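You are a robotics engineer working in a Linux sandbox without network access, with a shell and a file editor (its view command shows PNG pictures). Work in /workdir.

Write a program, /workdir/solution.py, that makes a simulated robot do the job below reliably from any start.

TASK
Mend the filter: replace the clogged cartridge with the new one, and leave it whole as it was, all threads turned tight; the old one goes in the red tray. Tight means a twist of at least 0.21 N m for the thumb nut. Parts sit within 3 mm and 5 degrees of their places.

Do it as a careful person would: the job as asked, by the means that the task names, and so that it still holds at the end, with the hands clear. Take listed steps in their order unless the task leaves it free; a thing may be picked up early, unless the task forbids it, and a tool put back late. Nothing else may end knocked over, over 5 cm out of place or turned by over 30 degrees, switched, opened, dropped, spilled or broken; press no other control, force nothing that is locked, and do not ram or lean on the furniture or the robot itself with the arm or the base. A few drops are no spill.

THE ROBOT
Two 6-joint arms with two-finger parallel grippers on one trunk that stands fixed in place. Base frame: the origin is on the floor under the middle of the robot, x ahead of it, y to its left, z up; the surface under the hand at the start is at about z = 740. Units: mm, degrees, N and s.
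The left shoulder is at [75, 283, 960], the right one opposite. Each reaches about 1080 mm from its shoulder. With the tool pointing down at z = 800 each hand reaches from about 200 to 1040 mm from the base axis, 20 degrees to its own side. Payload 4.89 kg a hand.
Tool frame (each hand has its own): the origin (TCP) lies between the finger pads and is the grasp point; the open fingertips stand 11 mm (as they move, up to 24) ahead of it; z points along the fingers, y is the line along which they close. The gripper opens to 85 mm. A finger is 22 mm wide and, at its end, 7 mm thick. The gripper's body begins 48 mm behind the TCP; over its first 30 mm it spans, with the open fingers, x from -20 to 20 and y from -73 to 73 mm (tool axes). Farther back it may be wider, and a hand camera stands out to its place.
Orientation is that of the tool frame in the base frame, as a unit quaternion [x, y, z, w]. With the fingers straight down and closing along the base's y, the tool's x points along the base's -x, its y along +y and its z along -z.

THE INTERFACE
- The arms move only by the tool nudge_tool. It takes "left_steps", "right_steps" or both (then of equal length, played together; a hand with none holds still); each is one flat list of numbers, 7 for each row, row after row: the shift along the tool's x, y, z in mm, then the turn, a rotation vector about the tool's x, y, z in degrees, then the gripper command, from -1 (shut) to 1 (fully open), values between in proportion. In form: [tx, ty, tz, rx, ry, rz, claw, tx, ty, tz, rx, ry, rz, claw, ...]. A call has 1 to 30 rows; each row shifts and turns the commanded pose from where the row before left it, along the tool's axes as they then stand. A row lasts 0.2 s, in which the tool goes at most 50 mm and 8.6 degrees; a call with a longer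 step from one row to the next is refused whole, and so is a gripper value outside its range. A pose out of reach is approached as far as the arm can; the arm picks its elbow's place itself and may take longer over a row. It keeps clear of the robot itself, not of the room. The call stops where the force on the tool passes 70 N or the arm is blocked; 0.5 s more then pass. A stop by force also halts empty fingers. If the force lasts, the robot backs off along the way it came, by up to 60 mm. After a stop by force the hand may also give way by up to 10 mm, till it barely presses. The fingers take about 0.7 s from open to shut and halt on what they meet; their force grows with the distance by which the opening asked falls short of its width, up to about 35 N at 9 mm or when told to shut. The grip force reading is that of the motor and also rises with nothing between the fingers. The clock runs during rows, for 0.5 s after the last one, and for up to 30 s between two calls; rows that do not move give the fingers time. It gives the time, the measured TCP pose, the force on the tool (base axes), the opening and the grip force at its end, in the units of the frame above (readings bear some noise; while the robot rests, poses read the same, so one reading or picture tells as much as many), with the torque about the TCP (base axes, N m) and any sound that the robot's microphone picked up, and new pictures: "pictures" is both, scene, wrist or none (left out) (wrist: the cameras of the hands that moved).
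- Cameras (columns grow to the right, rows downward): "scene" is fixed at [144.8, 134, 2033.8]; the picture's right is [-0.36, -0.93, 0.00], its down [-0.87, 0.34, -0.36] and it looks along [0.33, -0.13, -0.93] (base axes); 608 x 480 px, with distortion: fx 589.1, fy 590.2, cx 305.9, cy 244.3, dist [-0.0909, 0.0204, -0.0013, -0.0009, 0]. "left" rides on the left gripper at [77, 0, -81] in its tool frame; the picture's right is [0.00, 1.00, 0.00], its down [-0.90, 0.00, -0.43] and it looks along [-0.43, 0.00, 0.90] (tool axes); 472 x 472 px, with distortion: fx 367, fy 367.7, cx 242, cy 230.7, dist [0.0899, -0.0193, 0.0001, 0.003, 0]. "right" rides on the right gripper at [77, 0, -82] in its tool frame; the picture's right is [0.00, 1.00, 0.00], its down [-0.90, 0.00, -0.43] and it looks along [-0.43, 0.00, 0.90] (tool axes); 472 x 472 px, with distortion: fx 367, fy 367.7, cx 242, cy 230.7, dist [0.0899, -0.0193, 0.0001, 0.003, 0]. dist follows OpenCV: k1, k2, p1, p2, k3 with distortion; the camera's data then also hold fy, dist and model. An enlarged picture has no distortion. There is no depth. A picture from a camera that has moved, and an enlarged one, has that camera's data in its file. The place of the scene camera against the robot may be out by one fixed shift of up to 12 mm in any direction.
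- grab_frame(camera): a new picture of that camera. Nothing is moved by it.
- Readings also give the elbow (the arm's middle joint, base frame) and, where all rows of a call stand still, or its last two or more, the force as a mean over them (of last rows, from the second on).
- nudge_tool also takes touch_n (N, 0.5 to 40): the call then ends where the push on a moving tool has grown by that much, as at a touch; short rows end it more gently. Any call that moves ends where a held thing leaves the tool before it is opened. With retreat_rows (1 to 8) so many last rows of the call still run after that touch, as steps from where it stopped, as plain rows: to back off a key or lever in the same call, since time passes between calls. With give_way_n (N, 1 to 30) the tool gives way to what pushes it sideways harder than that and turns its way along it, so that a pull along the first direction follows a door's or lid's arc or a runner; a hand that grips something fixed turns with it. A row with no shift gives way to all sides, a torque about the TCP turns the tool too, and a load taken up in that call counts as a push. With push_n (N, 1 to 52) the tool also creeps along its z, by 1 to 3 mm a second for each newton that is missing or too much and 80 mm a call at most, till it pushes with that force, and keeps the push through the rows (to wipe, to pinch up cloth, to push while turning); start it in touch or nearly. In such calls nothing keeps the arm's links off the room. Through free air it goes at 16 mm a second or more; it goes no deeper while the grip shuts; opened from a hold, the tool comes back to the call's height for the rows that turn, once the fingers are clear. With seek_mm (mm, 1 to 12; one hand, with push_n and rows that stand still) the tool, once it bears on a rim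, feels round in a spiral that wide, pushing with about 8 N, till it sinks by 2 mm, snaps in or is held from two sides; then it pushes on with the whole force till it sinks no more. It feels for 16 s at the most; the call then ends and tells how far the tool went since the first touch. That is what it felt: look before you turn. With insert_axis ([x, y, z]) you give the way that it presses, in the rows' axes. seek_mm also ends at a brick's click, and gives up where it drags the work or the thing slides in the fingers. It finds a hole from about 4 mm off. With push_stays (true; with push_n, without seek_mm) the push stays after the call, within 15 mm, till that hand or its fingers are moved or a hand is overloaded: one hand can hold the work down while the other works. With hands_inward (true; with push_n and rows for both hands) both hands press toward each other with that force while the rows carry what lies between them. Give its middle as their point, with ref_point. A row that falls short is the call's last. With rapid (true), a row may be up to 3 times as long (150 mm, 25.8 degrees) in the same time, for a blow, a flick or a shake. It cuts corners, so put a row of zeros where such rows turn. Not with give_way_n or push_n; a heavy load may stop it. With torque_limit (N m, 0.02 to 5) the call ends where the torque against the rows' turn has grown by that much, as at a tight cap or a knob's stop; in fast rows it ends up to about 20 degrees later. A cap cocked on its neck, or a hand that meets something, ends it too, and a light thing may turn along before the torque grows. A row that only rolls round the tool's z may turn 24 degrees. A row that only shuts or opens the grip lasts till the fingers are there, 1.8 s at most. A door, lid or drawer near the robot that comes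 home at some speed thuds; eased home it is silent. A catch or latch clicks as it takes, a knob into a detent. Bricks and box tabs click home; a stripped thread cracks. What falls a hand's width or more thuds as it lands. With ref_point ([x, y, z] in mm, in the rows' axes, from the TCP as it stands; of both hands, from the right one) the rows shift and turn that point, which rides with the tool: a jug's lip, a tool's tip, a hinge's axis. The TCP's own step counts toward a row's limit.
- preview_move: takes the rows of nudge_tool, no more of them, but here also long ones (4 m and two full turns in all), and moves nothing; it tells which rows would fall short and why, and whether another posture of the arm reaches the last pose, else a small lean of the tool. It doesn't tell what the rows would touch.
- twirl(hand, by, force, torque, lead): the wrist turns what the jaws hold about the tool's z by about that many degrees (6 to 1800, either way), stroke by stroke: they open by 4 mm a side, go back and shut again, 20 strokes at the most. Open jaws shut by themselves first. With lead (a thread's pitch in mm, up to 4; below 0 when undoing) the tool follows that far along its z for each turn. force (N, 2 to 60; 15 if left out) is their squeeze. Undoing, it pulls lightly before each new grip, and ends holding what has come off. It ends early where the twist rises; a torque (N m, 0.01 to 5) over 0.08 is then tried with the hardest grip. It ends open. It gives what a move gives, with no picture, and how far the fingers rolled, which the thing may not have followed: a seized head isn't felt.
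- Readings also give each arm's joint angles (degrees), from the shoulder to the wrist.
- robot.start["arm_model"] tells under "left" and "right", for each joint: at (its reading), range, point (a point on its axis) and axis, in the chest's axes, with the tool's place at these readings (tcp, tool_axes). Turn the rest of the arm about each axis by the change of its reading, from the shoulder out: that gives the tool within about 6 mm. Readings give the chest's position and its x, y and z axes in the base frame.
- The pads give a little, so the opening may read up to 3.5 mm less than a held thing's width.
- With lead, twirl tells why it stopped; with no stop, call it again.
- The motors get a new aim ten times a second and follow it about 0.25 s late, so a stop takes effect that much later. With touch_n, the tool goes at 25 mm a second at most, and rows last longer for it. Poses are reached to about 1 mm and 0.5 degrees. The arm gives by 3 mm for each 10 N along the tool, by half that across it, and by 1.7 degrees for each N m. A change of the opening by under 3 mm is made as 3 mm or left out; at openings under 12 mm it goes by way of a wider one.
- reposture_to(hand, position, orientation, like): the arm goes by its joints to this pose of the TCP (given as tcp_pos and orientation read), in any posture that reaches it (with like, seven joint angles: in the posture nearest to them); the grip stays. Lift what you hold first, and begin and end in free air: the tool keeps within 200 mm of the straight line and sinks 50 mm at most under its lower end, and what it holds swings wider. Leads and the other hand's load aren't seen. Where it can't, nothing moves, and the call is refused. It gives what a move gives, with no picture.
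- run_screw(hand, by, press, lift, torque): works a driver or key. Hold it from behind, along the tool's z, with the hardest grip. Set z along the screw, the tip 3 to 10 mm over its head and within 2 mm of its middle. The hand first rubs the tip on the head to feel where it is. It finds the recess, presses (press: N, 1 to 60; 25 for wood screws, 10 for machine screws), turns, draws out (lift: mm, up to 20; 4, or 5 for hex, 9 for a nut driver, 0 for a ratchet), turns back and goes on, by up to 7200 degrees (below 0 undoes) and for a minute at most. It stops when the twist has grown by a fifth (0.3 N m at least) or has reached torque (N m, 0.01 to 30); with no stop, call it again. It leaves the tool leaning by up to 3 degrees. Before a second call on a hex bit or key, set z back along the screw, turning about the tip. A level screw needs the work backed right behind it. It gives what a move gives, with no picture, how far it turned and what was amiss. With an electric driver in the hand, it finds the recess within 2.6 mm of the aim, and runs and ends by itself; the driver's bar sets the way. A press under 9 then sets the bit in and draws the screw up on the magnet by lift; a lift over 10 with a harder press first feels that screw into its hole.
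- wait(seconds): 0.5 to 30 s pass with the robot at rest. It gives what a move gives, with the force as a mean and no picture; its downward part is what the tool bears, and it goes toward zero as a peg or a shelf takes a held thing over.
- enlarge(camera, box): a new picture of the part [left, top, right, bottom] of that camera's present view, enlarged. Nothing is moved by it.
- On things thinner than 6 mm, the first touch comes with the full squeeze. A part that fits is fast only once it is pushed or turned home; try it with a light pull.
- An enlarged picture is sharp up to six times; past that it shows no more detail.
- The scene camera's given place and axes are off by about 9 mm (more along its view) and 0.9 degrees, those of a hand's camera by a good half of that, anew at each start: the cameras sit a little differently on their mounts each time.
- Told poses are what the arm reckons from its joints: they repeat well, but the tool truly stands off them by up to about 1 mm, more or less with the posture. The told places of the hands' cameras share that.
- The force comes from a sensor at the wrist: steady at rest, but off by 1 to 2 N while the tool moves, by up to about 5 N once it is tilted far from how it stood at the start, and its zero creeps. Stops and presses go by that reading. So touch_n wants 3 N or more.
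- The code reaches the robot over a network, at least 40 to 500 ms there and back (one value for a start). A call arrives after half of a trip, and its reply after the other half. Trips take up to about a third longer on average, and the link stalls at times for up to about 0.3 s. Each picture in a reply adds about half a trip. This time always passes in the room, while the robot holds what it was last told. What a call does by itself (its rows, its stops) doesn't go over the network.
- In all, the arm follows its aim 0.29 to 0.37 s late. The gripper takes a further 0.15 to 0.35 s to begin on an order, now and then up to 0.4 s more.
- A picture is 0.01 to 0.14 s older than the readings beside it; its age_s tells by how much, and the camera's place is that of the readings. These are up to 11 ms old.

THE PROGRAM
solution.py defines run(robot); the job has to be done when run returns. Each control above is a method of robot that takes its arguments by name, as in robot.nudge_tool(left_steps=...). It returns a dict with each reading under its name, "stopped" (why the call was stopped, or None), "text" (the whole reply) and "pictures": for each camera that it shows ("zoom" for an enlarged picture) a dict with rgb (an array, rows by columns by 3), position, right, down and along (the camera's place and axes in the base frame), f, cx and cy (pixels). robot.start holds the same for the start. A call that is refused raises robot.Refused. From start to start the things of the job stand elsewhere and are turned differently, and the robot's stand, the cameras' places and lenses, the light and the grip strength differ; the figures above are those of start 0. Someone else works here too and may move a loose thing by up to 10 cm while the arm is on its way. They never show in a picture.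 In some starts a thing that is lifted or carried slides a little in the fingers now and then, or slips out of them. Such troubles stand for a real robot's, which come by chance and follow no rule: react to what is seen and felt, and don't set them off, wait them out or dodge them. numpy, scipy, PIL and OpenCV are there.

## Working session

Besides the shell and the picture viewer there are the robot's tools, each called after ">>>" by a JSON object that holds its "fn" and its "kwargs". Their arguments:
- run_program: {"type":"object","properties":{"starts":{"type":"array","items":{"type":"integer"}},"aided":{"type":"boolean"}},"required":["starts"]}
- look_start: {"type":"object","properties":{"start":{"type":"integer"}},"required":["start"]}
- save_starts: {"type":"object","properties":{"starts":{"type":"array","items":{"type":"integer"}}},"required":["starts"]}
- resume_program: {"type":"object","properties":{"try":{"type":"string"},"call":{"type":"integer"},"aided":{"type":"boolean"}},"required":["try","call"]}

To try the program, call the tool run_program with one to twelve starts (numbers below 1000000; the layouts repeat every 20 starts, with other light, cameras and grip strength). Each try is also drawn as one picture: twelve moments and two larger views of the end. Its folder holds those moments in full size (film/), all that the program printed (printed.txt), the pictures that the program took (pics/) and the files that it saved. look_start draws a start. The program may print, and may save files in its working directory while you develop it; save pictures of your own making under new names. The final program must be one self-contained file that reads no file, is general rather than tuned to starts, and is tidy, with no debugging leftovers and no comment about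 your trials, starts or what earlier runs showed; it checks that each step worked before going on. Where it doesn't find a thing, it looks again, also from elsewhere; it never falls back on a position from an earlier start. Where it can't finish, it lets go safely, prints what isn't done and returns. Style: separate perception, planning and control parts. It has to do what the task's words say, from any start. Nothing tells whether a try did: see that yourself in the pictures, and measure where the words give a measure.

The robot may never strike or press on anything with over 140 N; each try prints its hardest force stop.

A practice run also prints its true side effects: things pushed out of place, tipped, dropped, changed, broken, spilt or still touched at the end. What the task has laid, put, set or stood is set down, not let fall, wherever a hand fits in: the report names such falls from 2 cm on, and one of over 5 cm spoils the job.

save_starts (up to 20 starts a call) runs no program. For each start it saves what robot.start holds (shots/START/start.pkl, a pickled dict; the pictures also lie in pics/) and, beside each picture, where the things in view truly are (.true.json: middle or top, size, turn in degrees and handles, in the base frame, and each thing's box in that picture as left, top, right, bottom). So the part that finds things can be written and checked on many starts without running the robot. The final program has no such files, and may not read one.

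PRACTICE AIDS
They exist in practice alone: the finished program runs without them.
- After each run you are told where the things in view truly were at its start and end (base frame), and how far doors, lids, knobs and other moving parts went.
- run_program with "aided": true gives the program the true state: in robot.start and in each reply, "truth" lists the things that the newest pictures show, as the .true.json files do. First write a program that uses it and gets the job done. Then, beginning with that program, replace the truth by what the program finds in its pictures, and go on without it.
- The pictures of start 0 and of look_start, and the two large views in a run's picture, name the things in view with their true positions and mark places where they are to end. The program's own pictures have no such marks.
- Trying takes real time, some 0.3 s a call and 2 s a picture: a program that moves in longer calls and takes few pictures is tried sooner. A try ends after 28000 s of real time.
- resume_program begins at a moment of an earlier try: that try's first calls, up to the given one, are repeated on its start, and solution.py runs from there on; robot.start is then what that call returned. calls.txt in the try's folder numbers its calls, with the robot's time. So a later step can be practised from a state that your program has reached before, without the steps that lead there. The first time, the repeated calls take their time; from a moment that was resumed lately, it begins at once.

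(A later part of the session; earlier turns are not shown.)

>>> {"fn": "run_program", "kwargs": {"starts": [12,13,14,15,16,17,18,19,0,1,2,5], "aided": true}}

```text
start 12: the program ran to its end; ended at 995 s after 598 calls; force stops 0; side effects: rf old was dropped, not set down; rf new was dropped, not set down; rf lid was dropped, not set down; picture: runs/016_start12/film.png
truly, at the start (base frame, mm): new cartridge middle [669.0, 85.0, 770.0], turned 134.0 degrees; clear sleeve middle [533.0, 0.0, 798.0], turned -90.0 degrees; filter lid middle [533.0, 0.0, 837.0], turned -90.0 degrees; clamp bar middle [533.0, 0.0, 854.0], turned -90.0 degrees; thumb nut middle [533.0, 60.0, 869.0], turned -90.0 degrees; thumb nut middle [533.0, -60.0, 869.0], turned -90.0 degrees; clogged cartridge middle [533.0, 0.0, 792.0], turned -90.0 degrees; red tray top [588.0, -300.0, 744.0], turned 180.0 degrees; red tray middle [588.0, -300.0, 757.0], turned -90.0 degrees
truly, at the end (base frame, mm): new cartridge middle [533.0, 0.0, 792.0], turned 134.0 degrees; clear sleeve middle [564.0, -330.0, 780.0], turned -85.0 degrees; filter lid middle [404.0, -31.0, 751.0], turned -84.0 degrees; clamp bar middle [413.0, -251.0, 746.0], turned -90.0 degrees; thumb nut middle [424.0, -119.0, 748.0], turned -45.0 degrees; thumb nut middle [494.0, -170.0, 748.0], turned -53.0 degrees; clogged cartridge middle [570.0, -215.0, 762.0], turned 90.0 degrees; red tray top [588.0, -302.0, 744.0], turned -179.0 degrees; red tray middle [588.0, -302.0, 757.0], turned -89.0 degrees; plastic plant pot middle [728.0, -600.0, 800.0], turned -90.0 degrees
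FAILED the sleeve couldn't be handled
FAILED the clogged cartridge couldn't be handled
[992] The filter is mended.
time 994.6 calls 598

start 13: the program ran to its end; ended at 1389 s after 839 calls; force stops 0; side effects: rf new was dropped, not set down; rf lid was dropped, not set down; rf old was dropped, not set down; picture: runs/016_start13/film.png
truly, at the start (base frame, mm): new cartridge middle [718.0, 218.0, 770.0], turned 57.0 degrees; clear sleeve middle [583.0, 50.0, 798.0], turned -90.0 degrees; filter lid middle [583.0, 50.0, 837.0], turned -90.0 degrees; clamp bar middle [583.0, 50.0, 854.0], turned -90.0 degrees; thumb nut middle [583.0, 110.0, 869.0], turned -90.0 degrees; thumb nut middle [583.0, -10.0, 869.0], turned -90.0 degrees; clogged cartridge middle [583.0, 50.0, 792.0], turned -90.0 degrees; red tray top [638.0, -250.0, 744.0], turned 180.0 degrees; red tray middle [638.0, -250.0, 757.0], turned -90.0 degrees
truly, at the end (base frame, mm): new cartridge middle [582.0, 49.0, 792.0], turned -117.0 degrees; clear sleeve middle [463.0, -170.0, 776.0], turned -92.0 degrees; clamp bar middle [412.0, -13.0, 746.0], turned -17.0 degrees; thumb nut middle [473.0, -70.0, 748.0], turned -42.0 degrees; thumb nut middle [542.0, -120.0, 748.0], turned 42.0 degrees; clogged cartridge middle [638.0, -249.0, 774.0], turned -170.0 degrees; red tray top [638.0, -250.0, 744.0], turned 180.0 degrees; red tray middle [638.0, -250.0, 757.0], turned -90.0 degrees
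FAILED the clamp bar couldn't be handled
FAILED the lid couldn't be handled
[1386] The filter is mended.
time 1389.1 calls 839

start 14: the program ran to its end; ended at 945 s after 612 calls; force stops 0; side effects: none; picture: runs/016_start14/film.png
truly, at the start (base frame, mm): new cartridge middle [620.0, 244.0, 770.0], turned -16.0 degrees; clear sleeve middle [483.0, -50.0, 798.0], turned -90.0 degrees; filter lid middle [483.0, -50.0, 837.0], turned -90.0 degrees; clamp bar middle [483.0, -50.0, 854.0], turned -90.0 degrees; thumb nut middle [483.0, 10.0, 869.0], turned -90.0 degrees; thumb nut middle [483.0, -110.0, 869.0], turned -90.0 degrees; clogged cartridge middle [483.0, -50.0, 792.0], turned -90.0 degrees; red tray top [538.0, -350.0, 744.0], turned 180.0 degrees; red tray middle [538.0, -350.0, 757.0], turned -90.0 degrees
truly, at the end (base frame, mm): new cartridge middle [483.0, -50.0, 792.0], turned -13.0 degrees; clear sleeve middle [353.0, -29.0, 776.0], turned -89.0 degrees; filter lid middle [386.0, -336.0, 751.0], turned -90.0 degrees; clamp bar middle [353.0, -180.0, 746.0], turned -90.0 degrees; thumb nut middle [523.0, -220.0, 748.0], turned -49.0 degrees; thumb nut middle [434.0, -218.0, 748.0], turned -38.0 degrees; clogged cartridge middle [537.0, -350.0, 774.0], turned 124.0 degrees; red tray top [538.0, -350.0, 744.0], turned 180.0 degrees; red tray middle [538.0, -350.0, 757.0], turned -90.0 degrees; plastic plant pot middle [678.0, -650.0, 800.0], turned -90.0 degrees
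[941] The filter is mended.
time 944.5 calls 612

start 15: the program ran to its end; ended at 1176 s after 726 calls; force stops 0; side effects: none; picture: runs/016_start15/film.png
truly, at the start (base frame, mm): new cartridge middle [460.0, 26.0, 770.0], turned 2.0 degrees; clear sleeve middle [583.0, 0.0, 798.0], turned -90.0 degrees; filter lid middle [583.0, 0.0, 837.0], turned -90.0 degrees; clamp bar middle [583.0, 0.0, 854.0], turned -90.0 degrees; thumb nut middle [583.0, 60.0, 869.0], turned -90.0 degrees; thumb nut middle [583.0, -60.0, 869.0], turned -90.0 degrees; clogged cartridge middle [583.0, 0.0, 792.0], turned -90.0 degrees; red tray top [638.0, -300.0, 744.0], turned 180.0 degrees; red tray middle [638.0, -300.0, 757.0], turned -90.0 degrees
truly, at the end (base frame, mm): 
FAILED the thumb nut couldn't be handled
FAILED the lid couldn't be handled
[1172] The filter is mended.
time 1175.7 calls 726

start 16: the program ran to its end; ended at 1522 s after 906 calls; force stops 0; side effects: rf nut1 on the floor; picture: runs/016_start16/film.png
truly, at the start (base frame, mm): new cartridge middle [508.0, 173.0, 770.0], turned 100.0 degrees; clear sleeve middle [533.0, 0.0, 798.0], turned -90.0 degrees; filter lid middle [533.0, 0.0, 837.0], turned -90.0 degrees; clamp bar middle [533.0, 0.0, 854.0], turned -90.0 degrees; thumb nut middle [533.0, 60.0, 869.0], turned -90.0 degrees; thumb nut middle [533.0, -60.0, 869.0], turned -90.0 degrees; clogged cartridge middle [533.0, 0.0, 792.0], turned -90.0 degrees; red tray top [588.0, -300.0, 744.0], turned 180.0 degrees; red tray middle [588.0, -300.0, 757.0], turned -90.0 degrees
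truly, at the end (base frame, mm): new cartridge middle [533.0, -1.0, 792.0], turned 12.0 degrees; clear sleeve middle [401.0, -70.0, 776.0], turned 34.0 degrees; filter lid middle [537.0, -153.0, 751.0], turned 118.0 degrees; clamp bar middle [453.0, -210.0, 746.0], turned -90.0 degrees; clogged cartridge middle [589.0, -301.0, 774.0], turned -179.0 degrees; red tray top [589.0, -301.0, 744.0], turned 179.0 degrees; red tray middle [589.0, -301.0, 757.0], turned -91.0 degrees; plastic plant pot middle [728.0, -600.0, 800.0], turned -90.0 degrees
FAILED the thumb nut couldn't be handled
FAILED the thumb nut couldn't be handled
[1519] The filter is mended.
time 1521.8 calls 906

start 17: the program ran to its end; ended at 1458 s after 743 calls; force stops 0; side effects: rf new was dropped, not set down; rf old was dropped, not set down; rf lid was dropped, not set down; picture: runs/016_start17/film.png
truly, at the start (base frame, mm): new cartridge middle [629.0, 275.0, 770.0], turned -87.0 degrees; clear sleeve middle [583.0, -100.0, 798.0], turned -90.0 degrees; filter lid middle [583.0, -100.0, 837.0], turned -90.0 degrees; clamp bar middle [583.0, -100.0, 854.0], turned -90.0 degrees; thumb nut middle [583.0, -40.0, 869.0], turned -90.0 degrees; thumb nut middle [583.0, -160.0, 869.0], turned -90.0 degrees; clogged cartridge middle [583.0, -100.0, 792.0], turned -90.0 degrees; red tray top [638.0, -400.0, 744.0], turned 180.0 degrees; red tray middle [638.0, -400.0, 757.0], turned -90.0 degrees; leaflet middle [962.0, -236.0, 873.0], turned -98.0 degrees
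truly, at the end (base frame, mm): new cartridge middle [583.0, -101.0, 792.0], turned -147.0 degrees; clear sleeve middle [543.0, -271.0, 776.0], turned -85.0 degrees; filter lid middle [484.0, -390.0, 751.0], turned -76.0 degrees; clamp bar middle [454.0, -230.0, 746.0], turned -90.0 degrees; thumb nut middle [608.0, -300.0, 748.0], turned -25.0 degrees; thumb nut middle [525.0, -528.0, 748.0], turned 132.0 degrees; clogged cartridge middle [464.0, -81.0, 762.0], turned -90.0 degrees; red tray top [638.0, -400.0, 744.0], turned 180.0 degrees; red tray middle [638.0, -400.0, 757.0], turned -90.0 degrees
FAILED the clogged cartridge couldn't be handled
[1454] The filter is mended.
time 1457.5 calls 743

start 18: the program ran to its end; ended at 1303 s after 819 calls; force stops 0; side effects: rf sleeve on the floor; rf new was dropped, not set down; rf old was dropped, not set down; rf lid was dropped, not set down; rf bar was dropped, not set down; picture: runs/016_start18/film.png
truly, at the start (base frame, mm): new cartridge middle [449.0, 157.0, 770.0], turned 124.0 degrees; clear sleeve middle [633.0, -100.0, 798.0], turned -90.0 degrees; filter lid middle [633.0, -100.0, 837.0], turned -90.0 degrees; clamp bar middle [633.0, -100.0, 854.0], turned -90.0 degrees; thumb nut middle [633.0, -40.0, 869.0], turned -90.0 degrees; thumb nut middle [633.0, -160.0, 869.0], turned -90.0 degrees; clogged cartridge middle [633.0, -100.0, 792.0], turned -90.0 degrees; red tray top [688.0, -400.0, 744.0], turned 180.0 degrees; red tray middle [688.0, -400.0, 757.0], turned -90.0 degrees
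truly, at the end (base frame, mm): new cartridge middle [633.0, -100.0, 792.0], turned -34.0 degrees; filter lid middle [532.0, -395.0, 751.0], turned -77.0 degrees; clamp bar middle [503.0, -231.0, 746.0], turned -90.0 degrees; thumb nut middle [674.0, -270.0, 748.0], turned 55.0 degrees; thumb nut middle [592.0, -330.0, 755.0], turned 25.0 degrees; clogged cartridge middle [691.0, -401.0, 774.0], turned 107.0 degrees; red tray top [688.0, -400.0, 744.0], turned 180.0 degrees; red tray middle [688.0, -400.0, 757.0], turned -90.0 degrees
FAILED the sleeve couldn't be handled
[1300] The filter is mended.
time 1303.4 calls 819

start 19: the program ran to its end; ended at 903 s after 511 calls; force stops 0; side effects: rf bar was dropped, not set down; rf old was dropped, not set down; rf new was dropped, not set down; picture: runs/016_start19/film.png
truly, at the start (base frame, mm): new cartridge middle [598.0, 215.0, 770.0], turned -7.0 degrees; clear sleeve middle [483.0, 0.0, 798.0], turned -90.0 degrees; filter lid middle [483.0, 0.0, 837.0], turned -90.0 degrees; clamp bar middle [483.0, 0.0, 854.0], turned -90.0 degrees; thumb nut middle [483.0, 60.0, 869.0], turned -90.0 degrees; thumb nut middle [483.0, -60.0, 869.0], turned -90.0 degrees; clogged cartridge middle [483.0, 0.0, 792.0], turned -90.0 degrees; red tray top [538.0, -300.0, 744.0], turned 180.0 degrees; red tray middle [538.0, -300.0, 757.0], turned -90.0 degrees; leaflet middle [777.0, -24.0, 873.0], turned -94.0 degrees
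truly, at the end (base frame, mm): new cartridge middle [482.0, -1.0, 792.0], turned -12.0 degrees; clear sleeve middle [443.0, -190.0, 776.0], turned -68.0 degrees; filter lid middle [353.0, -29.0, 751.0], turned -90.0 degrees; clamp bar middle [371.0, -260.0, 746.0], turned -89.0 degrees; thumb nut middle [368.0, -122.0, 748.0], turned -48.0 degrees; thumb nut middle [528.0, -148.0, 748.0], turned 22.0 degrees; clogged cartridge middle [538.0, -301.0, 774.0], turned 144.0 degrees; red tray top [538.0, -300.0, 744.0], turned 180.0 degrees; red tray middle [538.0, -300.0, 757.0], turned -90.0 degrees; plastic plant pot middle [678.0, -600.0, 800.0], turned -90.0 degrees
[900] The filter is mended.
time 902.8 calls 511

start 0: the program ran to its end; ended at 1811 s after 878 calls; force stops 0; side effects: rf old was dropped, not set down; picture: runs/016_start0/film.png
truly, at the start (base frame, mm): new cartridge middle [568.0, 231.0, 770.0], turned 109.0 degrees; clear sleeve middle [583.0, 50.0, 798.0], turned -90.0 degrees; filter lid middle [583.0, 50.0, 837.0], turned -90.0 degrees; clamp bar middle [583.0, 50.0, 854.0], turned -90.0 degrees; thumb nut middle [583.0, 110.0, 869.0], turned -90.0 degrees; thumb nut middle [583.0, -10.0, 869.0], turned -90.0 degrees; clogged cartridge middle [583.0, 50.0, 792.0], turned -90.0 degrees; red tray top [638.0, -250.0, 744.0], turned 180.0 degrees; red tray middle [638.0, -250.0, 757.0], turned -90.0 degrees
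truly, at the end (base frame, mm): new cartridge middle [583.0, 49.0, 792.0], turned 107.0 degrees; clear sleeve middle [625.0, -109.0, 776.0], turned -90.0 degrees; filter lid middle [433.0, 35.0, 751.0], turned -55.0 degrees; clamp bar middle [473.0, -211.0, 746.0], turned -90.0 degrees; thumb nut middle [414.0, -91.0, 748.0], turned -62.0 degrees; thumb nut middle [544.0, -121.0, 748.0], turned 136.0 degrees; clogged cartridge middle [468.0, -6.0, 770.0], turned -21.0 degrees; red tray top [638.0, -250.0, 744.0], turned 180.0 degrees; red tray middle [638.0, -250.0, 757.0], turned -90.0 degrees
FAILED the clogged cartridge couldn't be handled
[1807] The filter is mended.
time 1810.8 calls 878

start 1: the program ran to its end; ended at 948 s after 586 calls; force stops 0; side effects: rf bar was dropped, not set down; rf lid was dropped, not set down; rf old was dropped, not set down; picture: runs/016_start1/film.png
truly, at the start (base frame, mm): new cartridge middle [551.0, 317.0, 770.0], turned 114.0 degrees; clear sleeve middle [483.0, -100.0, 798.0], turned -90.0 degrees; filter lid middle [483.0, -100.0, 837.0], turned -90.0 degrees; clamp bar middle [483.0, -100.0, 854.0], turned -90.0 degrees; thumb nut middle [483.0, -40.0, 869.0], turned -90.0 degrees; thumb nut middle [483.0, -160.0, 869.0], turned -90.0 degrees; clogged cartridge middle [483.0, -100.0, 792.0], turned -90.0 degrees; red tray top [538.0, -400.0, 744.0], turned -180.0 degrees; leaflet middle [723.0, -236.0, 873.0], turned -91.0 degrees; red tray middle [538.0, -400.0, 757.0], turned -90.0 degrees
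truly, at the end (base frame, mm): new cartridge middle [483.0, -100.0, 792.0], turned 116.0 degrees; clear sleeve middle [355.0, -79.0, 776.0], turned -169.0 degrees; filter lid middle [383.0, -390.0, 751.0], turned -89.0 degrees; clamp bar middle [354.0, -232.0, 746.0], turned -91.0 degrees; thumb nut middle [525.0, -269.0, 748.0], turned -45.0 degrees; thumb nut middle [432.0, -268.0, 748.0], turned -31.0 degrees; clogged cartridge middle [538.0, -401.0, 774.0], turned 166.0 degrees; red tray middle [538.0, -400.0, 757.0], turned -90.0 degrees; leaflet middle [723.0, -236.0, 873.0], turned -91.0 degrees; plastic plant pot middle [678.0, -700.0, 800.0], turned -90.0 degrees
[945] The filter is mended.
time 948.3 calls 586

start 2: the program ran to its end; ended at 1778 s after 1054 calls; force stops 0; side effects: rf new was dropped, not set down; rf lid was dropped, not set down; rf bar was dropped, not set down; picture: runs/016_start2/film.png
truly, at the start (base frame, mm): new cartridge middle [639.0, 251.0, 770.0], turned 65.0 degrees; clear sleeve middle [533.0, 100.0, 798.0], turned -90.0 degrees; filter lid middle [533.0, 100.0, 837.0], turned -90.0 degrees; clamp bar middle [533.0, 100.0, 854.0], turned -90.0 degrees; thumb nut middle [533.0, 160.0, 869.0], turned -90.0 degrees; thumb nut middle [533.0, 40.0, 869.0], turned -90.0 degrees; clogged cartridge middle [533.0, 100.0, 792.0], turned -90.0 degrees; red tray top [588.0, -200.0, 744.0], turned 180.0 degrees; red tray middle [588.0, -200.0, 757.0], turned -90.0 degrees
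truly, at the end (base frame, mm): new cartridge middle [533.0, 100.0, 792.0], turned 54.0 degrees; filter lid middle [554.0, -90.0, 751.0], turned 70.0 degrees; clamp bar middle [433.0, -151.0, 746.0], turned -90.0 degrees; thumb nut middle [343.0, 19.0, 748.0], turned -22.0 degrees; thumb nut middle [494.0, -71.0, 748.0], turned -45.0 degrees; clogged cartridge middle [588.0, -200.0, 774.0], turned -168.0 degrees; red tray top [588.0, -200.0, 744.0], turned 180.0 degrees; plastic plant pot middle [728.0, -500.0, 800.0], turned -90.0 degrees; red tray middle [588.0, -200.0, 757.0], turned -90.0 degrees
FAILED the lid couldn't be handled
FAILED the sleeve couldn't be handled
[1776] The filter is mended.
time 1778.4 calls 1054

start 5: the program ran to its end; ended at 1755 s after 992 calls; force stops 0; side effects: rf new was dropped, not set down; rf bar was dropped, not set down; rf old was dropped, not set down; picture: runs/016_start5/film.png
truly, at the start (base frame, mm): new cartridge middle [380.0, 93.0, 770.0], turned 57.0 degrees; clear sleeve middle [483.0, -50.0, 798.0], turned -90.0 degrees; filter lid middle [483.0, -50.0, 837.0], turned -90.0 degrees; clamp bar middle [483.0, -50.0, 854.0], turned -90.0 degrees; thumb nut middle [483.0, 10.0, 869.0], turned -90.0 degrees; thumb nut middle [483.0, -110.0, 869.0], turned -90.0 degrees; clogged cartridge middle [483.0, -50.0, 792.0], turned -90.0 degrees; red tray top [538.0, -350.0, 744.0], turned -180.0 degrees; red tray middle [538.0, -350.0, 757.0], turned -90.0 degrees
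truly, at the end (base frame, mm): new cartridge middle [483.0, -50.0, 792.0], turned 171.0 degrees; clear sleeve middle [539.0, -246.0, 776.0], turned -128.0 degrees; filter lid middle [356.0, -85.0, 751.0], turned -64.0 degrees; clamp bar middle [352.0, -299.0, 746.0], turned -89.0 degrees; thumb nut middle [374.0, -170.0, 748.0], turned -75.0 degrees; thumb nut middle [444.0, -222.0, 748.0], turned -44.0 degrees; clogged cartridge middle [537.0, -351.0, 774.0], turned -124.0 degrees; red tray top [538.0, -350.0, 744.0], turned -180.0 degrees; red tray middle [538.0, -350.0, 757.0], turned -90.0 degrees; plastic plant pot middle [678.0, -650.0, 800.0], turned -90.0 degrees
[1752] The filter is mended.
time 1754.9 calls 992
```

```bash
cd /workdir; ls; ls runs | tail -15; wc -l src/*.py dev/*.py; cat mk.sh
```

```text
__pycache__
dev
m0.png
m1.png
mk.sh
pics
runs
shots
solution.py
src
src_bak_015
start0
v.png
v1.png
015_start19
015_start2
015_start5
016_start0
016_start1
016_start12
016_start13
016_start14
016_start15
016_start16
016_start17
016_start18
016_start19
016_start2
016_start5
   140 src/a_head.py
   342 src/b_see.py
   165 src/c_plan.py
   216 src/d_arm.py
   552 src/e_job.py
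    69 src/z_dev.py
    34 dev/col.py
    18 dev/e1.py
    16 dev/e2.py
     7 dev/e3.py
    47 dev/e4.py
    31 dev/e5.py
    41 dev/e6.py
    37 dev/e7.py
    26 dev/e8.py
     5 dev/ed.py
    20 dev/g2.py
    20 dev/gstat.py
    84 dev/lib0.py
    30 dev/load.py
     9 dev/mont.py
    27 dev/ortho.py
     6 dev/p1.py
    10 dev/t1.py
    13 dev/t2.py
    23 dev/t3.py
    11 dev/t_cal.py
     9 dev/vv.py
    42 dev/x1.py
    18 dev/x2.py
    46 dev/x3.py
     5 dev/x4.py
  2119 total
#!/bin/bash
# dev build: ./mk.sh [extra files]; final build: ./mk.sh final
cd /workdir
if [ "$1" = final ]; then cat src/[a-y]_*.py > solution.py; else cat src/[a-z]_*.py "$@" > solution.py; fi
python3 -m py_compile solution.py && wc -l solution.py
```

```bash
cd /workdir; cat src/a_head.py src/b_see.py
```

```text
"""Replace the clogged cartridge of a clamped filter with a two-armed robot.

Lengths are in mm, angles in degrees, forces in N and torques in N m. A pose is a 4 x 4 matrix.
"""
import math
from contextlib import suppress
from dataclasses import dataclass, field
from functools import lru_cache
from itertools import product

import cv2
import numpy as np
from scipy.optimize import least_squares
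from scipy.spatial.transform import Rotation

# ---------------------------------------------------------------------------------------------
# Geometry and the shapes of the parts
# ---------------------------------------------------------------------------------------------

UP = np.array([0.0, 0.0, 1.0])


def pose(shift=(0, 0, 0), turn=(0, 0, 0)):
    """The pose with this origin and this rotation vector."""
    matrix = np.eye(4)
    matrix[:3, :3] = cv2.Rodrigues(np.radians(np.asarray(turn, float)))[0]
    matrix[:3, 3] = shift
    return matrix


def apply(matrix, points):
    return np.asarray(points, float) @ matrix[:3, :3].T + matrix[:3, 3]


def heading(vector):
    return math.degrees(math.atan2(vector[1], vector[0]))


def wrap(angle, period=360.0):
    return (angle + period / 2) % period - period / 2


def lean(place):
    """The angle between a thing's own z and the vertical."""
    return math.degrees(math.acos(np.clip(place[2, 2], -1, 1)))


def is_upright(place):
    return lean(place) < 12


def is_inverted(place):
    return lean(place) > 168


def is_lying(place):
    return abs(lean(place) - 90) < 12


def turned_over(part, place):
    """The pose of a part that takes up the same room upside down."""
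    return place @ pose((0, 0, part.hull[:, 2].max()), (0, 180, 0))


def cylinder(radius, bottom, top):
    angles = np.linspace(0, 2 * np.pi, 60, endpoint=False)
    return np.array([(radius * np.cos(a), radius * np.sin(a), z) for z in (bottom, top) for a in angles])


def box(length, width, bottom, top):
    return np.array([(x * length / 2, y * width / 2, z) for x in (-1, 1) for y in (-1, 1) for z in (bottom, top)])


@dataclass(frozen=True, eq=False)
class Shape:
    """A convex piece of one colour, given by its corner points."""
    colour: str
    points: np.ndarray
    bore: float = 0.0  # of a ring: its inner width as a share of the outer one


@dataclass(frozen=True, eq=False)
class Part:
    """A thing of the job. Its frame lies in the middle of its underside, with z up."""
    name: str
    shapes: tuple        # the first one is its main body
    width: float         # between the fingers
    middle: float        # height of the middle of what the fingers can take
    grip: float = 0.0    # height of the TCP over the underside when it is held from above
    period: float = 0.0  # it looks the same after this turn about z; 0 for round things

    @property
    def hull(self):
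        return np.concatenate([shape.points for shape in self.shapes])


NUT = Part("thumb nut", (Shape("black", cylinder(15, 5, 17)), Shape("brass", cylinder(8, 0, 5))), 30, 11, 26.5)
BAR = Part("clamp bar", (Shape("steel", box(152, 28, 0, 12)),), 28, 6, 26, period=180)
LID = Part("lid", (Shape("blue", cylinder(29, 8, 22)), Shape("blue", cylinder(25, 0, 8))), 58, 15, 29.5)
SLEEVE = Part("sleeve", (Shape("orange", cylinder(29, 68, 72), 0.9), Shape("orange", cylinder(29, 0, 4), 0.9)),
              58, 36, 57)
NEW = Part("new cartridge", (Shape("pale", cylinder(21.8, 6, 60)), Shape("black", cylinder(22, 0, 6))), 44, 30, 54)
OLD = Part("clogged cartridge", (Shape("brown", cylinder(21.8, 6, 60)), Shape("black", cylinder(22, 0, 6))), 44, 30, 54)
TRAY = Part("red tray", (Shape("red", box(128, 128, 2, 35)),), 130, 17, period=90)

BENCH = 740.0       # the bench top lies at about this height
TRAY_FLOOR = 4.0    # heights over the bench top: the tray's floor,
SEAT = 22.0         # the seat of the cartridge and the sleeve,
LID_SEAT = 86.0     # the underside of the lid,
BAR_SEAT = 108.0    # the underside of the bar,
NUT_SEAT = 120.0    # the underside of a tight nut,
STUD_TIP = 135.0    # and the tips of the studs
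STUD_OFFSET = 60.0  # of each stud from the filter's middle, along the filter's x
PITCH = 1.25
THREAD_LENGTH = 7.5  # a nut's way from where its thread takes to its seat

# The convex pieces of the filter's fixed base: its plate, lugs, nipples, collar and posts. Then those of the tray.
BASE_PIECES = [box(170, 100, 0, SEAT), box(206, 26, 0, 6), box(72, 26, 0, 18) - (0, 63, 0), cylinder(35, 0, 28),
               *(cylinder(7, 0, STUD_TIP) + (side * STUD_OFFSET, 0, 0) for side in (-1, 1))]
TRAY_PIECES = [box(130, 130, 0, TRAY_FLOOR),
               *(apply(pose(turn=(0, 0, yaw)), box(5, 130, 0, 35) + (62.5, 0, 0)) for yaw in (0, 90, 180, 270))]


def middle_of(part, place):
    return apply(place, (0, 0, part.middle))


def bottom_of(part, place):
    return apply(place, part.hull)[:, 2].min()


def is_over(point, solid):
    """Whether a point lies over a convex solid, or nearly."""
    return cv2.pointPolygonTest(cv2.convexHull(solid[:, :2].astype(np.float32)), tuple(map(float, point[:2])), True) > -5


def fingertip(opening):
    """How far the fingertips stand ahead of the TCP."""
    return float(np.interp(opening, (0, 30, 44, 58, 72, 85), (24.0, 24.0, 22.4, 19.8, 16.0, 11.2)))


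# ---------------------------------------------------------------------------------------------
# Perception
# ---------------------------------------------------------------------------------------------


class View:
    """One picture of a hand camera, freed of distortion and sorted into colours."""

    def __init__(self, picture, tool, opening, mount):
        self.tool = tool
        self.told = np.eye(4)
        axes = np.column_stack([picture["right"], picture["down"], picture["along"]])
        self.told[:3, :3] = Rotation.from_matrix(axes).as_matrix()
        self.told[:3, 3] = picture["position"]
        self.camera = self.told @ mount
        self.inverse = np.linalg.inv(self.camera)
        self.focal = np.array([picture["f"], picture.get("fy", picture["f"])])
        self.centre = np.array([picture["cx"], picture["cy"]])
        lens = np.array([[self.focal[0], 0, self.centre[0]], [0, self.focal[1], self.centre[1]], [0, 0, 1]])
        distortion = np.asarray(picture.get("dist", np.zeros(5)), float)
        raw = np.asarray(picture["rgb"], np.float32)
        self.rgb = cv2.GaussianBlur(cv2.undistort(raw, lens, distortion), (0, 0), 0.8)
        filled = cv2.undistort(np.ones(raw.shape[:2], np.float32), lens, distortion) > 0.99
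        self.seen = cv2.erode(filled.astype(np.uint8), np.ones((5, 5), np.uint8), borderValue=0)
        self._hide_fingers(tool, opening)
        self.masks = self._sort_colours()

    def _hide_fingers(self, tool, opening):
        inner, tip = opening / 2, fingertip(opening) + 1
        finger = [(x, y, z) for x in (-12, 12) for y, z in ((inner - 0.5, tip), (inner + 10, tip), (inner - 0.5, -45))]
        finger += [(x, y, z) for x in (-12, 12) for y, z in ((inner + 17, tip - 22), (75, -45))]
        for side in (1, -1):
            pixels = self.project(apply(tool, np.array(finger) * (1, side, 1)))
            cv2.fillConvexPoly(self.seen, cv2.convexHull(pixels.round().astype(np.int32)), 0)

    def _sort_colours(self):
        """Colours are judged against the wooden bench top, which cancels the light and the camera's cast."""
        logs = np.log(self.rgb + 4)
        red, blue, light = logs[..., 0] - logs[..., 1], logs[..., 2] - logs[..., 1], logs[..., 1]
        wood = (self.seen > 0) & (red > -0.05) & (red < 0.28) & (blue > -0.5) & (blue < -0.12) & (light > 3.8)
        if wood.sum() < 2000:
            wood = self.seen > 0
        red, blue, light = (channel - np.median(channel[wood]) for channel in (red, blue, light))
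        masks = {
            "bench": (np.hypot(red, blue) < 0.11) & (light > -0.9),
            "black": (light < np.where(blue > 0.12, -0.3, -1.05)) & (blue > -0.15) & (blue < 0.48) & (abs(red) < 0.3),
            "pale": (light >= -0.6) & (blue > 0.11) & (blue < 0.42) & (abs(red) < 0.2),
            "steel": (blue > 0.1) & (blue < 0.45) & (red > -0.25) & (red < 0.45),
            "blue": (blue > 0.38) & (red < -0.16),
            "red": (red > 0.4) & (blue > -0.2 - 0.25 * (red - 0.4)),
            "orange": (red > 0.12) & (red - blue > 0.25) & (blue < 0.1),
            "brass": (red > 0.1) & (blue < -0.15),
            "brown": (red > 0.1) & (red < 0.7) & (blue < -0.12) & (light < -0.15),
        }
        return {name: cv2.medianBlur(mask.astype(np.uint8), 3) & self.seen for name, mask in masks.items()}

    def silhouette(self, points):
        """A mask of the convex piece with these corners."""
        mask = np.zeros_like(self.seen)
        cv2.fillConvexPoly(mask, cv2.convexHull(self.project(points).round().astype(np.int32)), 1)
        return mask

    def hide(self, points):
        """Leave out what lies behind a held thing with these corners."""
        self.seen &= 1 - grow(self.silhouette(points), 5)
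        self.masks = {name: mask & self.seen for name, mask in self.masks.items()}

    def share(self, colour, points):
        """The share of the points in sight that show this colour."""
        pixels = self.project(points).reshape(1, -1, 2)
        return float(sample(self.masks[colour], pixels).sum() / max(sample(self.seen, pixels).sum(), 1.0))

    def project(self, points):
        local = apply(self.inverse, points)
        return local[..., :2] / np.maximum(local[..., 2:], 1.0) * self.focal + self.centre

    def on_plane(self, pixels, height):
        """The points at this height that the pixels show."""
        flat = (np.asarray(pixels, float) - self.centre) / self.focal
        rays = np.concatenate([flat, np.ones(flat.shape[:-1] + (1,))], -1) @ self.camera[:3, :3].T
        return self.camera[:3, 3] + rays * (height - self.camera[2, 3]) / np.minimum(rays[..., 2:], -1e-3)

    def outline(self, points, count):
        """Evenly spread points on the silhouette of a convex piece: in space, as pixels, and their outward normals."""
        pixels = self.project(points)
        corners = cv2.convexHull(pixels.astype(np.float32), returnPoints=False)[:, 0]
        following = np.roll(corners, -1)
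        sides = pixels[following] - pixels[corners]
        lengths = np.maximum(np.linalg.norm(sides, axis=1), 1e-6)
        ends = np.cumsum(lengths)
        along = (np.arange(count) + 0.5) / count * ends[-1]
        k = np.searchsorted(ends, along)
        share = (1 - (ends[k] - along) / lengths[k])[:, None]
        spots = points[corners[k]] * (1 - share) + points[following[k]] * share
        return spots, self.project(spots), sides[k, ::-1] * (1, -1) / lengths[k, None]


def grow(mask, margin):
    return cv2.dilate(mask, np.ones((2 * margin + 1, 2 * margin + 1), np.uint8))


def sample(image, pixels):
    """The image's values at an array of rows of pixels, zero outside."""
    pixels = pixels.astype(np.float32)
    return cv2.remap(image, pixels[..., 0], pixels[..., 1], cv2.INTER_LINEAR, borderValue=0).astype(np.float32)


def likeness(view, part, place):
    """About 1 where a part at this place is filled with its colours and ends at its outline, down to 0 and less."""
    if sample(view.seen, view.outline(apply(place, part.hull), 48)[1][None]).mean() < 0.55:
        return 0.0
    eye = apply(np.linalg.inv(place), view.camera[:3, 3])
    painted, agrees = np.zeros_like(view.seen), np.zeros_like(view.seen)
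    for shape in sorted(part.shapes, key=lambda shape: -abs(shape.points[:, 2].mean() - eye[2])):
        region = view.silhouette(apply(place, shape.points))
        if shape.bore:
            lower, upper = np.split(apply(place, shape.points * (shape.bore, shape.bore, 1)), 2)
            region &= 1 - (view.silhouette(lower) & view.silhouette(upper))
        agrees = np.where(region, view.masks[shape.colour], agrees)
        painted |= region
    border = (grow(painted, 6) - grow(painted, 2)) & view.seen
    spill = (view.masks[part.shapes[0].colour] & border).sum() / max(border.sum(), 1)
    return float(agrees.sum() / max((painted & view.seen).sum(), 1) - spill)


def find_edges(view, shape, place, reach):
    """Points of a shape's outline (in its own frame), the edges found for them, and the outline's normals."""
    spots, pixels, normals = view.outline(apply(place, shape.points), 96)
    steps = np.arange(-reach - 3, reach + 3.1, 0.5)
    lines = pixels[:, None] + steps[None, :, None] * normals[:, None]
    colours, member = sample(view.rgb, lines), sample(view.masks[shape.colour], lines)
    seen = sample(view.seen, lines)
    slope = np.linalg.norm(colours[:, 2:] - colours[:, :-2], axis=2)[:, 4:-4]
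    change = member[:, :-10] * (1 - 0.75 * member[:, 10:]) * seen[:, 10:]
    strength = slope * change * np.exp(-0.5 * (steps[5:-5] / (reach + 1)) ** 2)
    best = strength[:, 1:-1].argmax(1) + 1
    rows = np.arange(len(best))
    before, peak, after = (slope[rows, best + k] for k in (-1, 0, 1))
    offset = steps[best + 5] + 0.5 * np.clip((after - before) / np.maximum(2 * (2 * peak - before - after), 1e-3), -1, 1)
    found = strength[rows, best] > 2.0
    edges = pixels + offset[:, None] * normals
    return apply(np.linalg.inv(place), spots[found]), edges[found], normals[found]


def fit_outline(view, part, place_for, spreads):
    """Fit place_for(values) to the edges in a picture; each value is expected within its spread of zero.

    Returns the place and, for each shape, the share of its outline that lies on an edge.
    """
    spreads = np.asarray(spreads, float)
    values = np.zeros(len(spreads))
    unit = max(1.0, 0.5 * view.focal[0] / np.linalg.norm((place_for(values) - view.camera)[:3, 3]))

    def gaps(trial):
        return ((view.project(apply(place_for(trial), spots)) - edges) * normals).sum(1)

    for reach in unit * np.array([10, 5, 2.5, 2.5]):
        found = [find_edges(view, shape, place_for(values), reach) for shape in part.shapes]
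        spots, edges, normals = map(np.concatenate, zip(*found))
        if len(spots) < 8:
            return place_for(values), [0.0]
        weights = np.ones(len(spots))
        for _ in range(4):
            now = gaps(values)
            slopes = np.column_stack([(gaps(values + step) - now) / 0.05 for step in 0.05 * np.eye(len(values))])
            normal = slopes.T @ (slopes * weights[:, None]) + np.diag(1 / spreads ** 2)
            values = values - np.linalg.solve(normal, slopes.T @ (weights * now) + values / spreads ** 2)
            weights = 1 / (1 + (gaps(values) / (0.3 * reach)) ** 2)
    agrees = np.split(np.exp(-(gaps(values) / (1.5 * unit)) ** 2), np.cumsum([len(each[0]) for each in found[:-1]]))
    return place_for(values), [float(each.sum() / 96) for each in agrees]


def slide_fit(view, part, place, rise=1e-3):
    """Fit a part that is free to slide and turn on its support; rise is how unsure its height is.

    Returns a score, which is 1 for a perfect match, and the place.
    """
    middle = middle_of(part, place)
    turn = 1e-3 if not part.period and (is_upright(place) or is_inverted(place)) else 20

    def place_for(values):
        return pose(middle + values[:3], (0, 0, values[3])) @ pose(-middle) @ place

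    found, supports = fit_outline(view, part, place_for, (20, 20, rise, turn))
    return 0.5 * (supports[0] + likeness(view, part, found)), found


def match_solid(view, part, rests, cell=3.0):
    """Rough places where a solid part may be in one of these postures: a list of (response, place).

    Seen from above, a thing's footprint is where its colours show at both its lower and its upper end.
    """
    body = part.shapes[0].points
    heights = apply(rests[0], body)[:, 2]
    low, high = np.interp((0.15, 0.85), (0, 1), (heights.min(), heights.max()))
    steps = np.arange(-130, 131) * cell
    grid = view.on_plane(view.centre, 0.5 * (low + high)) * (1, 1, 0) + np.dstack(np.meshgrid(steps, steps, [0.0]))
    mask = np.max([view.masks[shape.colour] for shape in part.shapes], axis=0)
    pixels = [view.project(grid + (0, 0, height)) for height in (low, high)]
    plan = np.minimum(*(sample(mask, p) + 0.5 * (1 - sample(view.seen, p)) for p in pixels))
    result = []
    for rest in rests:
        corners = apply(rest, body)[:, :2] / cell
        half = int(abs(corners).max()) + 4
        inside = np.zeros((2 * half + 1, 2 * half + 1), np.uint8)
        cv2.fillConvexPoly(inside, cv2.convexHull((corners + half).round().astype(np.int32)), 1)
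        border = grow(inside, 3) - inside
        response = cv2.filter2D(plan, -1, (inside / inside.sum() - border / border.sum()).astype(np.float32))
        for _ in range(8):
            _, peak, _, (column, row) = cv2.minMaxLoc(response)
            if peak < 0.3:
                break
            result.append((peak, pose(grid[row, column]) @ rest))
            cv2.circle(response, (column, row), half - 3, 0, -1)
    return result


def match_rings(view, part, rests):
    """The same for a clear part that shows only by its rings."""
    mask = view.masks[part.shapes[0].colour]
    pixels = np.argwhere(mask)[:, ::-1]
    if len(pixels) < 30:
        return []
    pixels = pixels[::1 + len(pixels) // 1500]
    near = cv2.GaussianBlur(grow(mask, 2).astype(np.float32), (0, 0), 2) - cv2.blur(mask.astype(np.float32), (25, 25))
    result = []
    for rest in rests:
        probes = apply(rest, part.hull[::7])
        shifts = np.concatenate([view.on_plane(pixels, probe[2]) - probe for probe in probes[:9:3]])
        response = sample(near, view.project(shifts[:, None] + probes)).mean(1)
        best = response.argmax()
        if response[best] > 0.2:
            result.append((response[best], pose(shifts[best]) @ rest))
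    return result


def locate(view, part, rests, rise=1e-3, plausible=lambda place: True):
    """Where the part is seen in one of these like postures: a list of (score, place)."""
    rough = (match_rings if part.shapes[0].bore else match_solid)(view, part, rests)
    starts = [place for _, place in sorted(rough, key=lambda match: -match[0]) if plausible(place)]
    return [slide_fit(view, part, start, rise) for start in starts[:10]]


def is_at(view, part, place):
    """Whether the picture shows the part at about this place."""
    score, found = slide_fit(view, part, place)
    return score > 0.35 and np.linalg.norm((found - place)[:3, 3]) < 4.5


def gauge(view, part, hold, way, offsets):
    """How a held part sits in the tool's frame, if it may have shifted this way by about one of the offsets.

    Gives None if the part isn't seen there.
    """
    way = view.tool[:3, :3].T @ way
    fits = []
    for offset in offsets:
        def place_for(values):
            return view.tool @ pose((offset + values[0]) * way + (0, values[1], 0)) @ hold

        place, supports = fit_outline(view, part, place_for, (10, 0.5))
        fits.append((max(supports) - 0.003 * abs(offset), place))
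    support, place = max(fits, key=lambda fit: fit[0])
    shift = ((np.linalg.inv(view.tool) @ place - hold)[:3, 3] @ way) * way
    return pose(shift) @ hold if support > 0.2 else None


def find_nut_pair(view, bench):
    """The places of the two nuts over the blue base, as this picture alone shows them, or None."""
    level = bench + NUT_SEAT
    nuts = [(score, place[:3, 3]) for score, place in locate(view, NUT, [pose((0, 0, level))], rise=5)
            if score > 0.55 and abs(place[2, 3] - level) < 35]
    plate = [(x, y, SEAT) for x in np.linspace(-70, 70, 9) for y in np.linspace(-40, 40, 7)]
    best, pair = 0.0, None
    for k, (first_score, first) in enumerate(nuts):
        for second_score, second in nuts[:k]:
            frame = pose((first + second) / 2 - (0, 0, NUT_SEAT), (0, 0, heading(second - first)))
            if (first_score + second_score > best and abs(np.linalg.norm(second - first) - 2 * STUD_OFFSET) < 15
                    and view.share("blue", apply(frame, plate)) > 0.3):
                best, pair = first_score + second_score, (first, second)
    return pair


class Relief:
    """A height map of the bench round a point: the known solids, and as something tall whatever else a view shows."""
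    CELL, SIZE, TALL = 2.0, 441, 200.0

    def __init__(self, view, bench, middle, solids, ignore=()):
        self.corner = middle[:2] - self.CELL * (self.SIZE // 2)
        steps = np.arange(self.SIZE) * self.CELL
        pixels = view.project(np.dstack(np.meshgrid(self.corner[0] + steps, self.corner[1] + steps, [bench])))
        bare = cv2.medianBlur(view.masks["bench"], 7)
        known = np.max([view.silhouette(solid) for solid in [*solids, *ignore]], axis=0)
        strange = cv2.medianBlur(view.seen & (1 - (bare | grow(known, 8))), 11)
        heights = (self.TALL * (sample(strange, pixels) > 0.5)).astype(np.float32)
        for solid in sorted(solids, key=lambda solid: solid[:, 2].max()):
            cv2.fillConvexPoly(heights, cv2.convexHull(self._cells(solid)), solid[:, 2].max() - bench)
        self.heights = np.where(grow(heights, 1) > 0, bench + grow(heights, 1), 0)
        self.distances = self.CELL * cv2.distanceTransform(sample(bare, pixels).astype(np.uint8), cv2.DIST_L2, 5)

    def _cells(self, points):
        return np.round((points[..., :2] - self.corner) / self.CELL).astype(np.int32)

    def _read(self, image, points):
        cells = np.clip(self._cells(points), 0, self.SIZE - 1)
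        return image[cells[..., 1], cells[..., 0]]

    def room(self, points):
        """How far points are from anything that isn't seen to be bare bench."""
        return self._read(self.distances, points)

    def clash(self, points):
        """How far a set of points would have to be raised to clear what stands on the bench."""
        return np.maximum(0, (self._read(self.heights, points) + 2 - points[..., 2]).max(-1))


def calibrate(sightings, bench):
    """From (view, nut pair) seen all round the filter: the camera's true place on its mount, and the filter's frame.

    Returns both, and the error that is left, in pixels.
    """
    first, second = sightings[0][1]
    way = wrap(heading(second - first) - 90, 180) + 90
    axis = np.array([math.cos(math.radians(way)), math.sin(math.radians(way)), 0])
    knobs = np.array([(-STUD_OFFSET, 0, NUT_SEAT + 11), (STUD_OFFSET, 0, NUT_SEAT + 11)])
    seen = [view.project(np.array(sorted(pair, key=lambda p: p @ axis)) + (0, 0, 11)) for view, pair in sightings]

    def unpack(values):
        return pose(values[:3], values[3:6]), pose((values[6], values[7], bench), (0, 0, values[8]))

    def gaps(values):
        mount, frame = unpack(values)
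        result = []
        for (view, _), pixels in zip(sightings, seen):
            local = apply(np.linalg.inv(view.told @ mount) @ frame, knobs)
            result.append((local[:, :2] / local[:, 2:] * view.focal + view.centre - pixels).ravel())
        return np.concatenate(result + [values[:3] / 30, values[3:6] / 2])

    values = least_squares(gaps, np.r_[np.zeros(6), (first + second)[:2] / 2, way], loss="soft_l1").x
    return (*unpack(values), float(np.sqrt(np.mean(gaps(values)[:-6] ** 2))))
```

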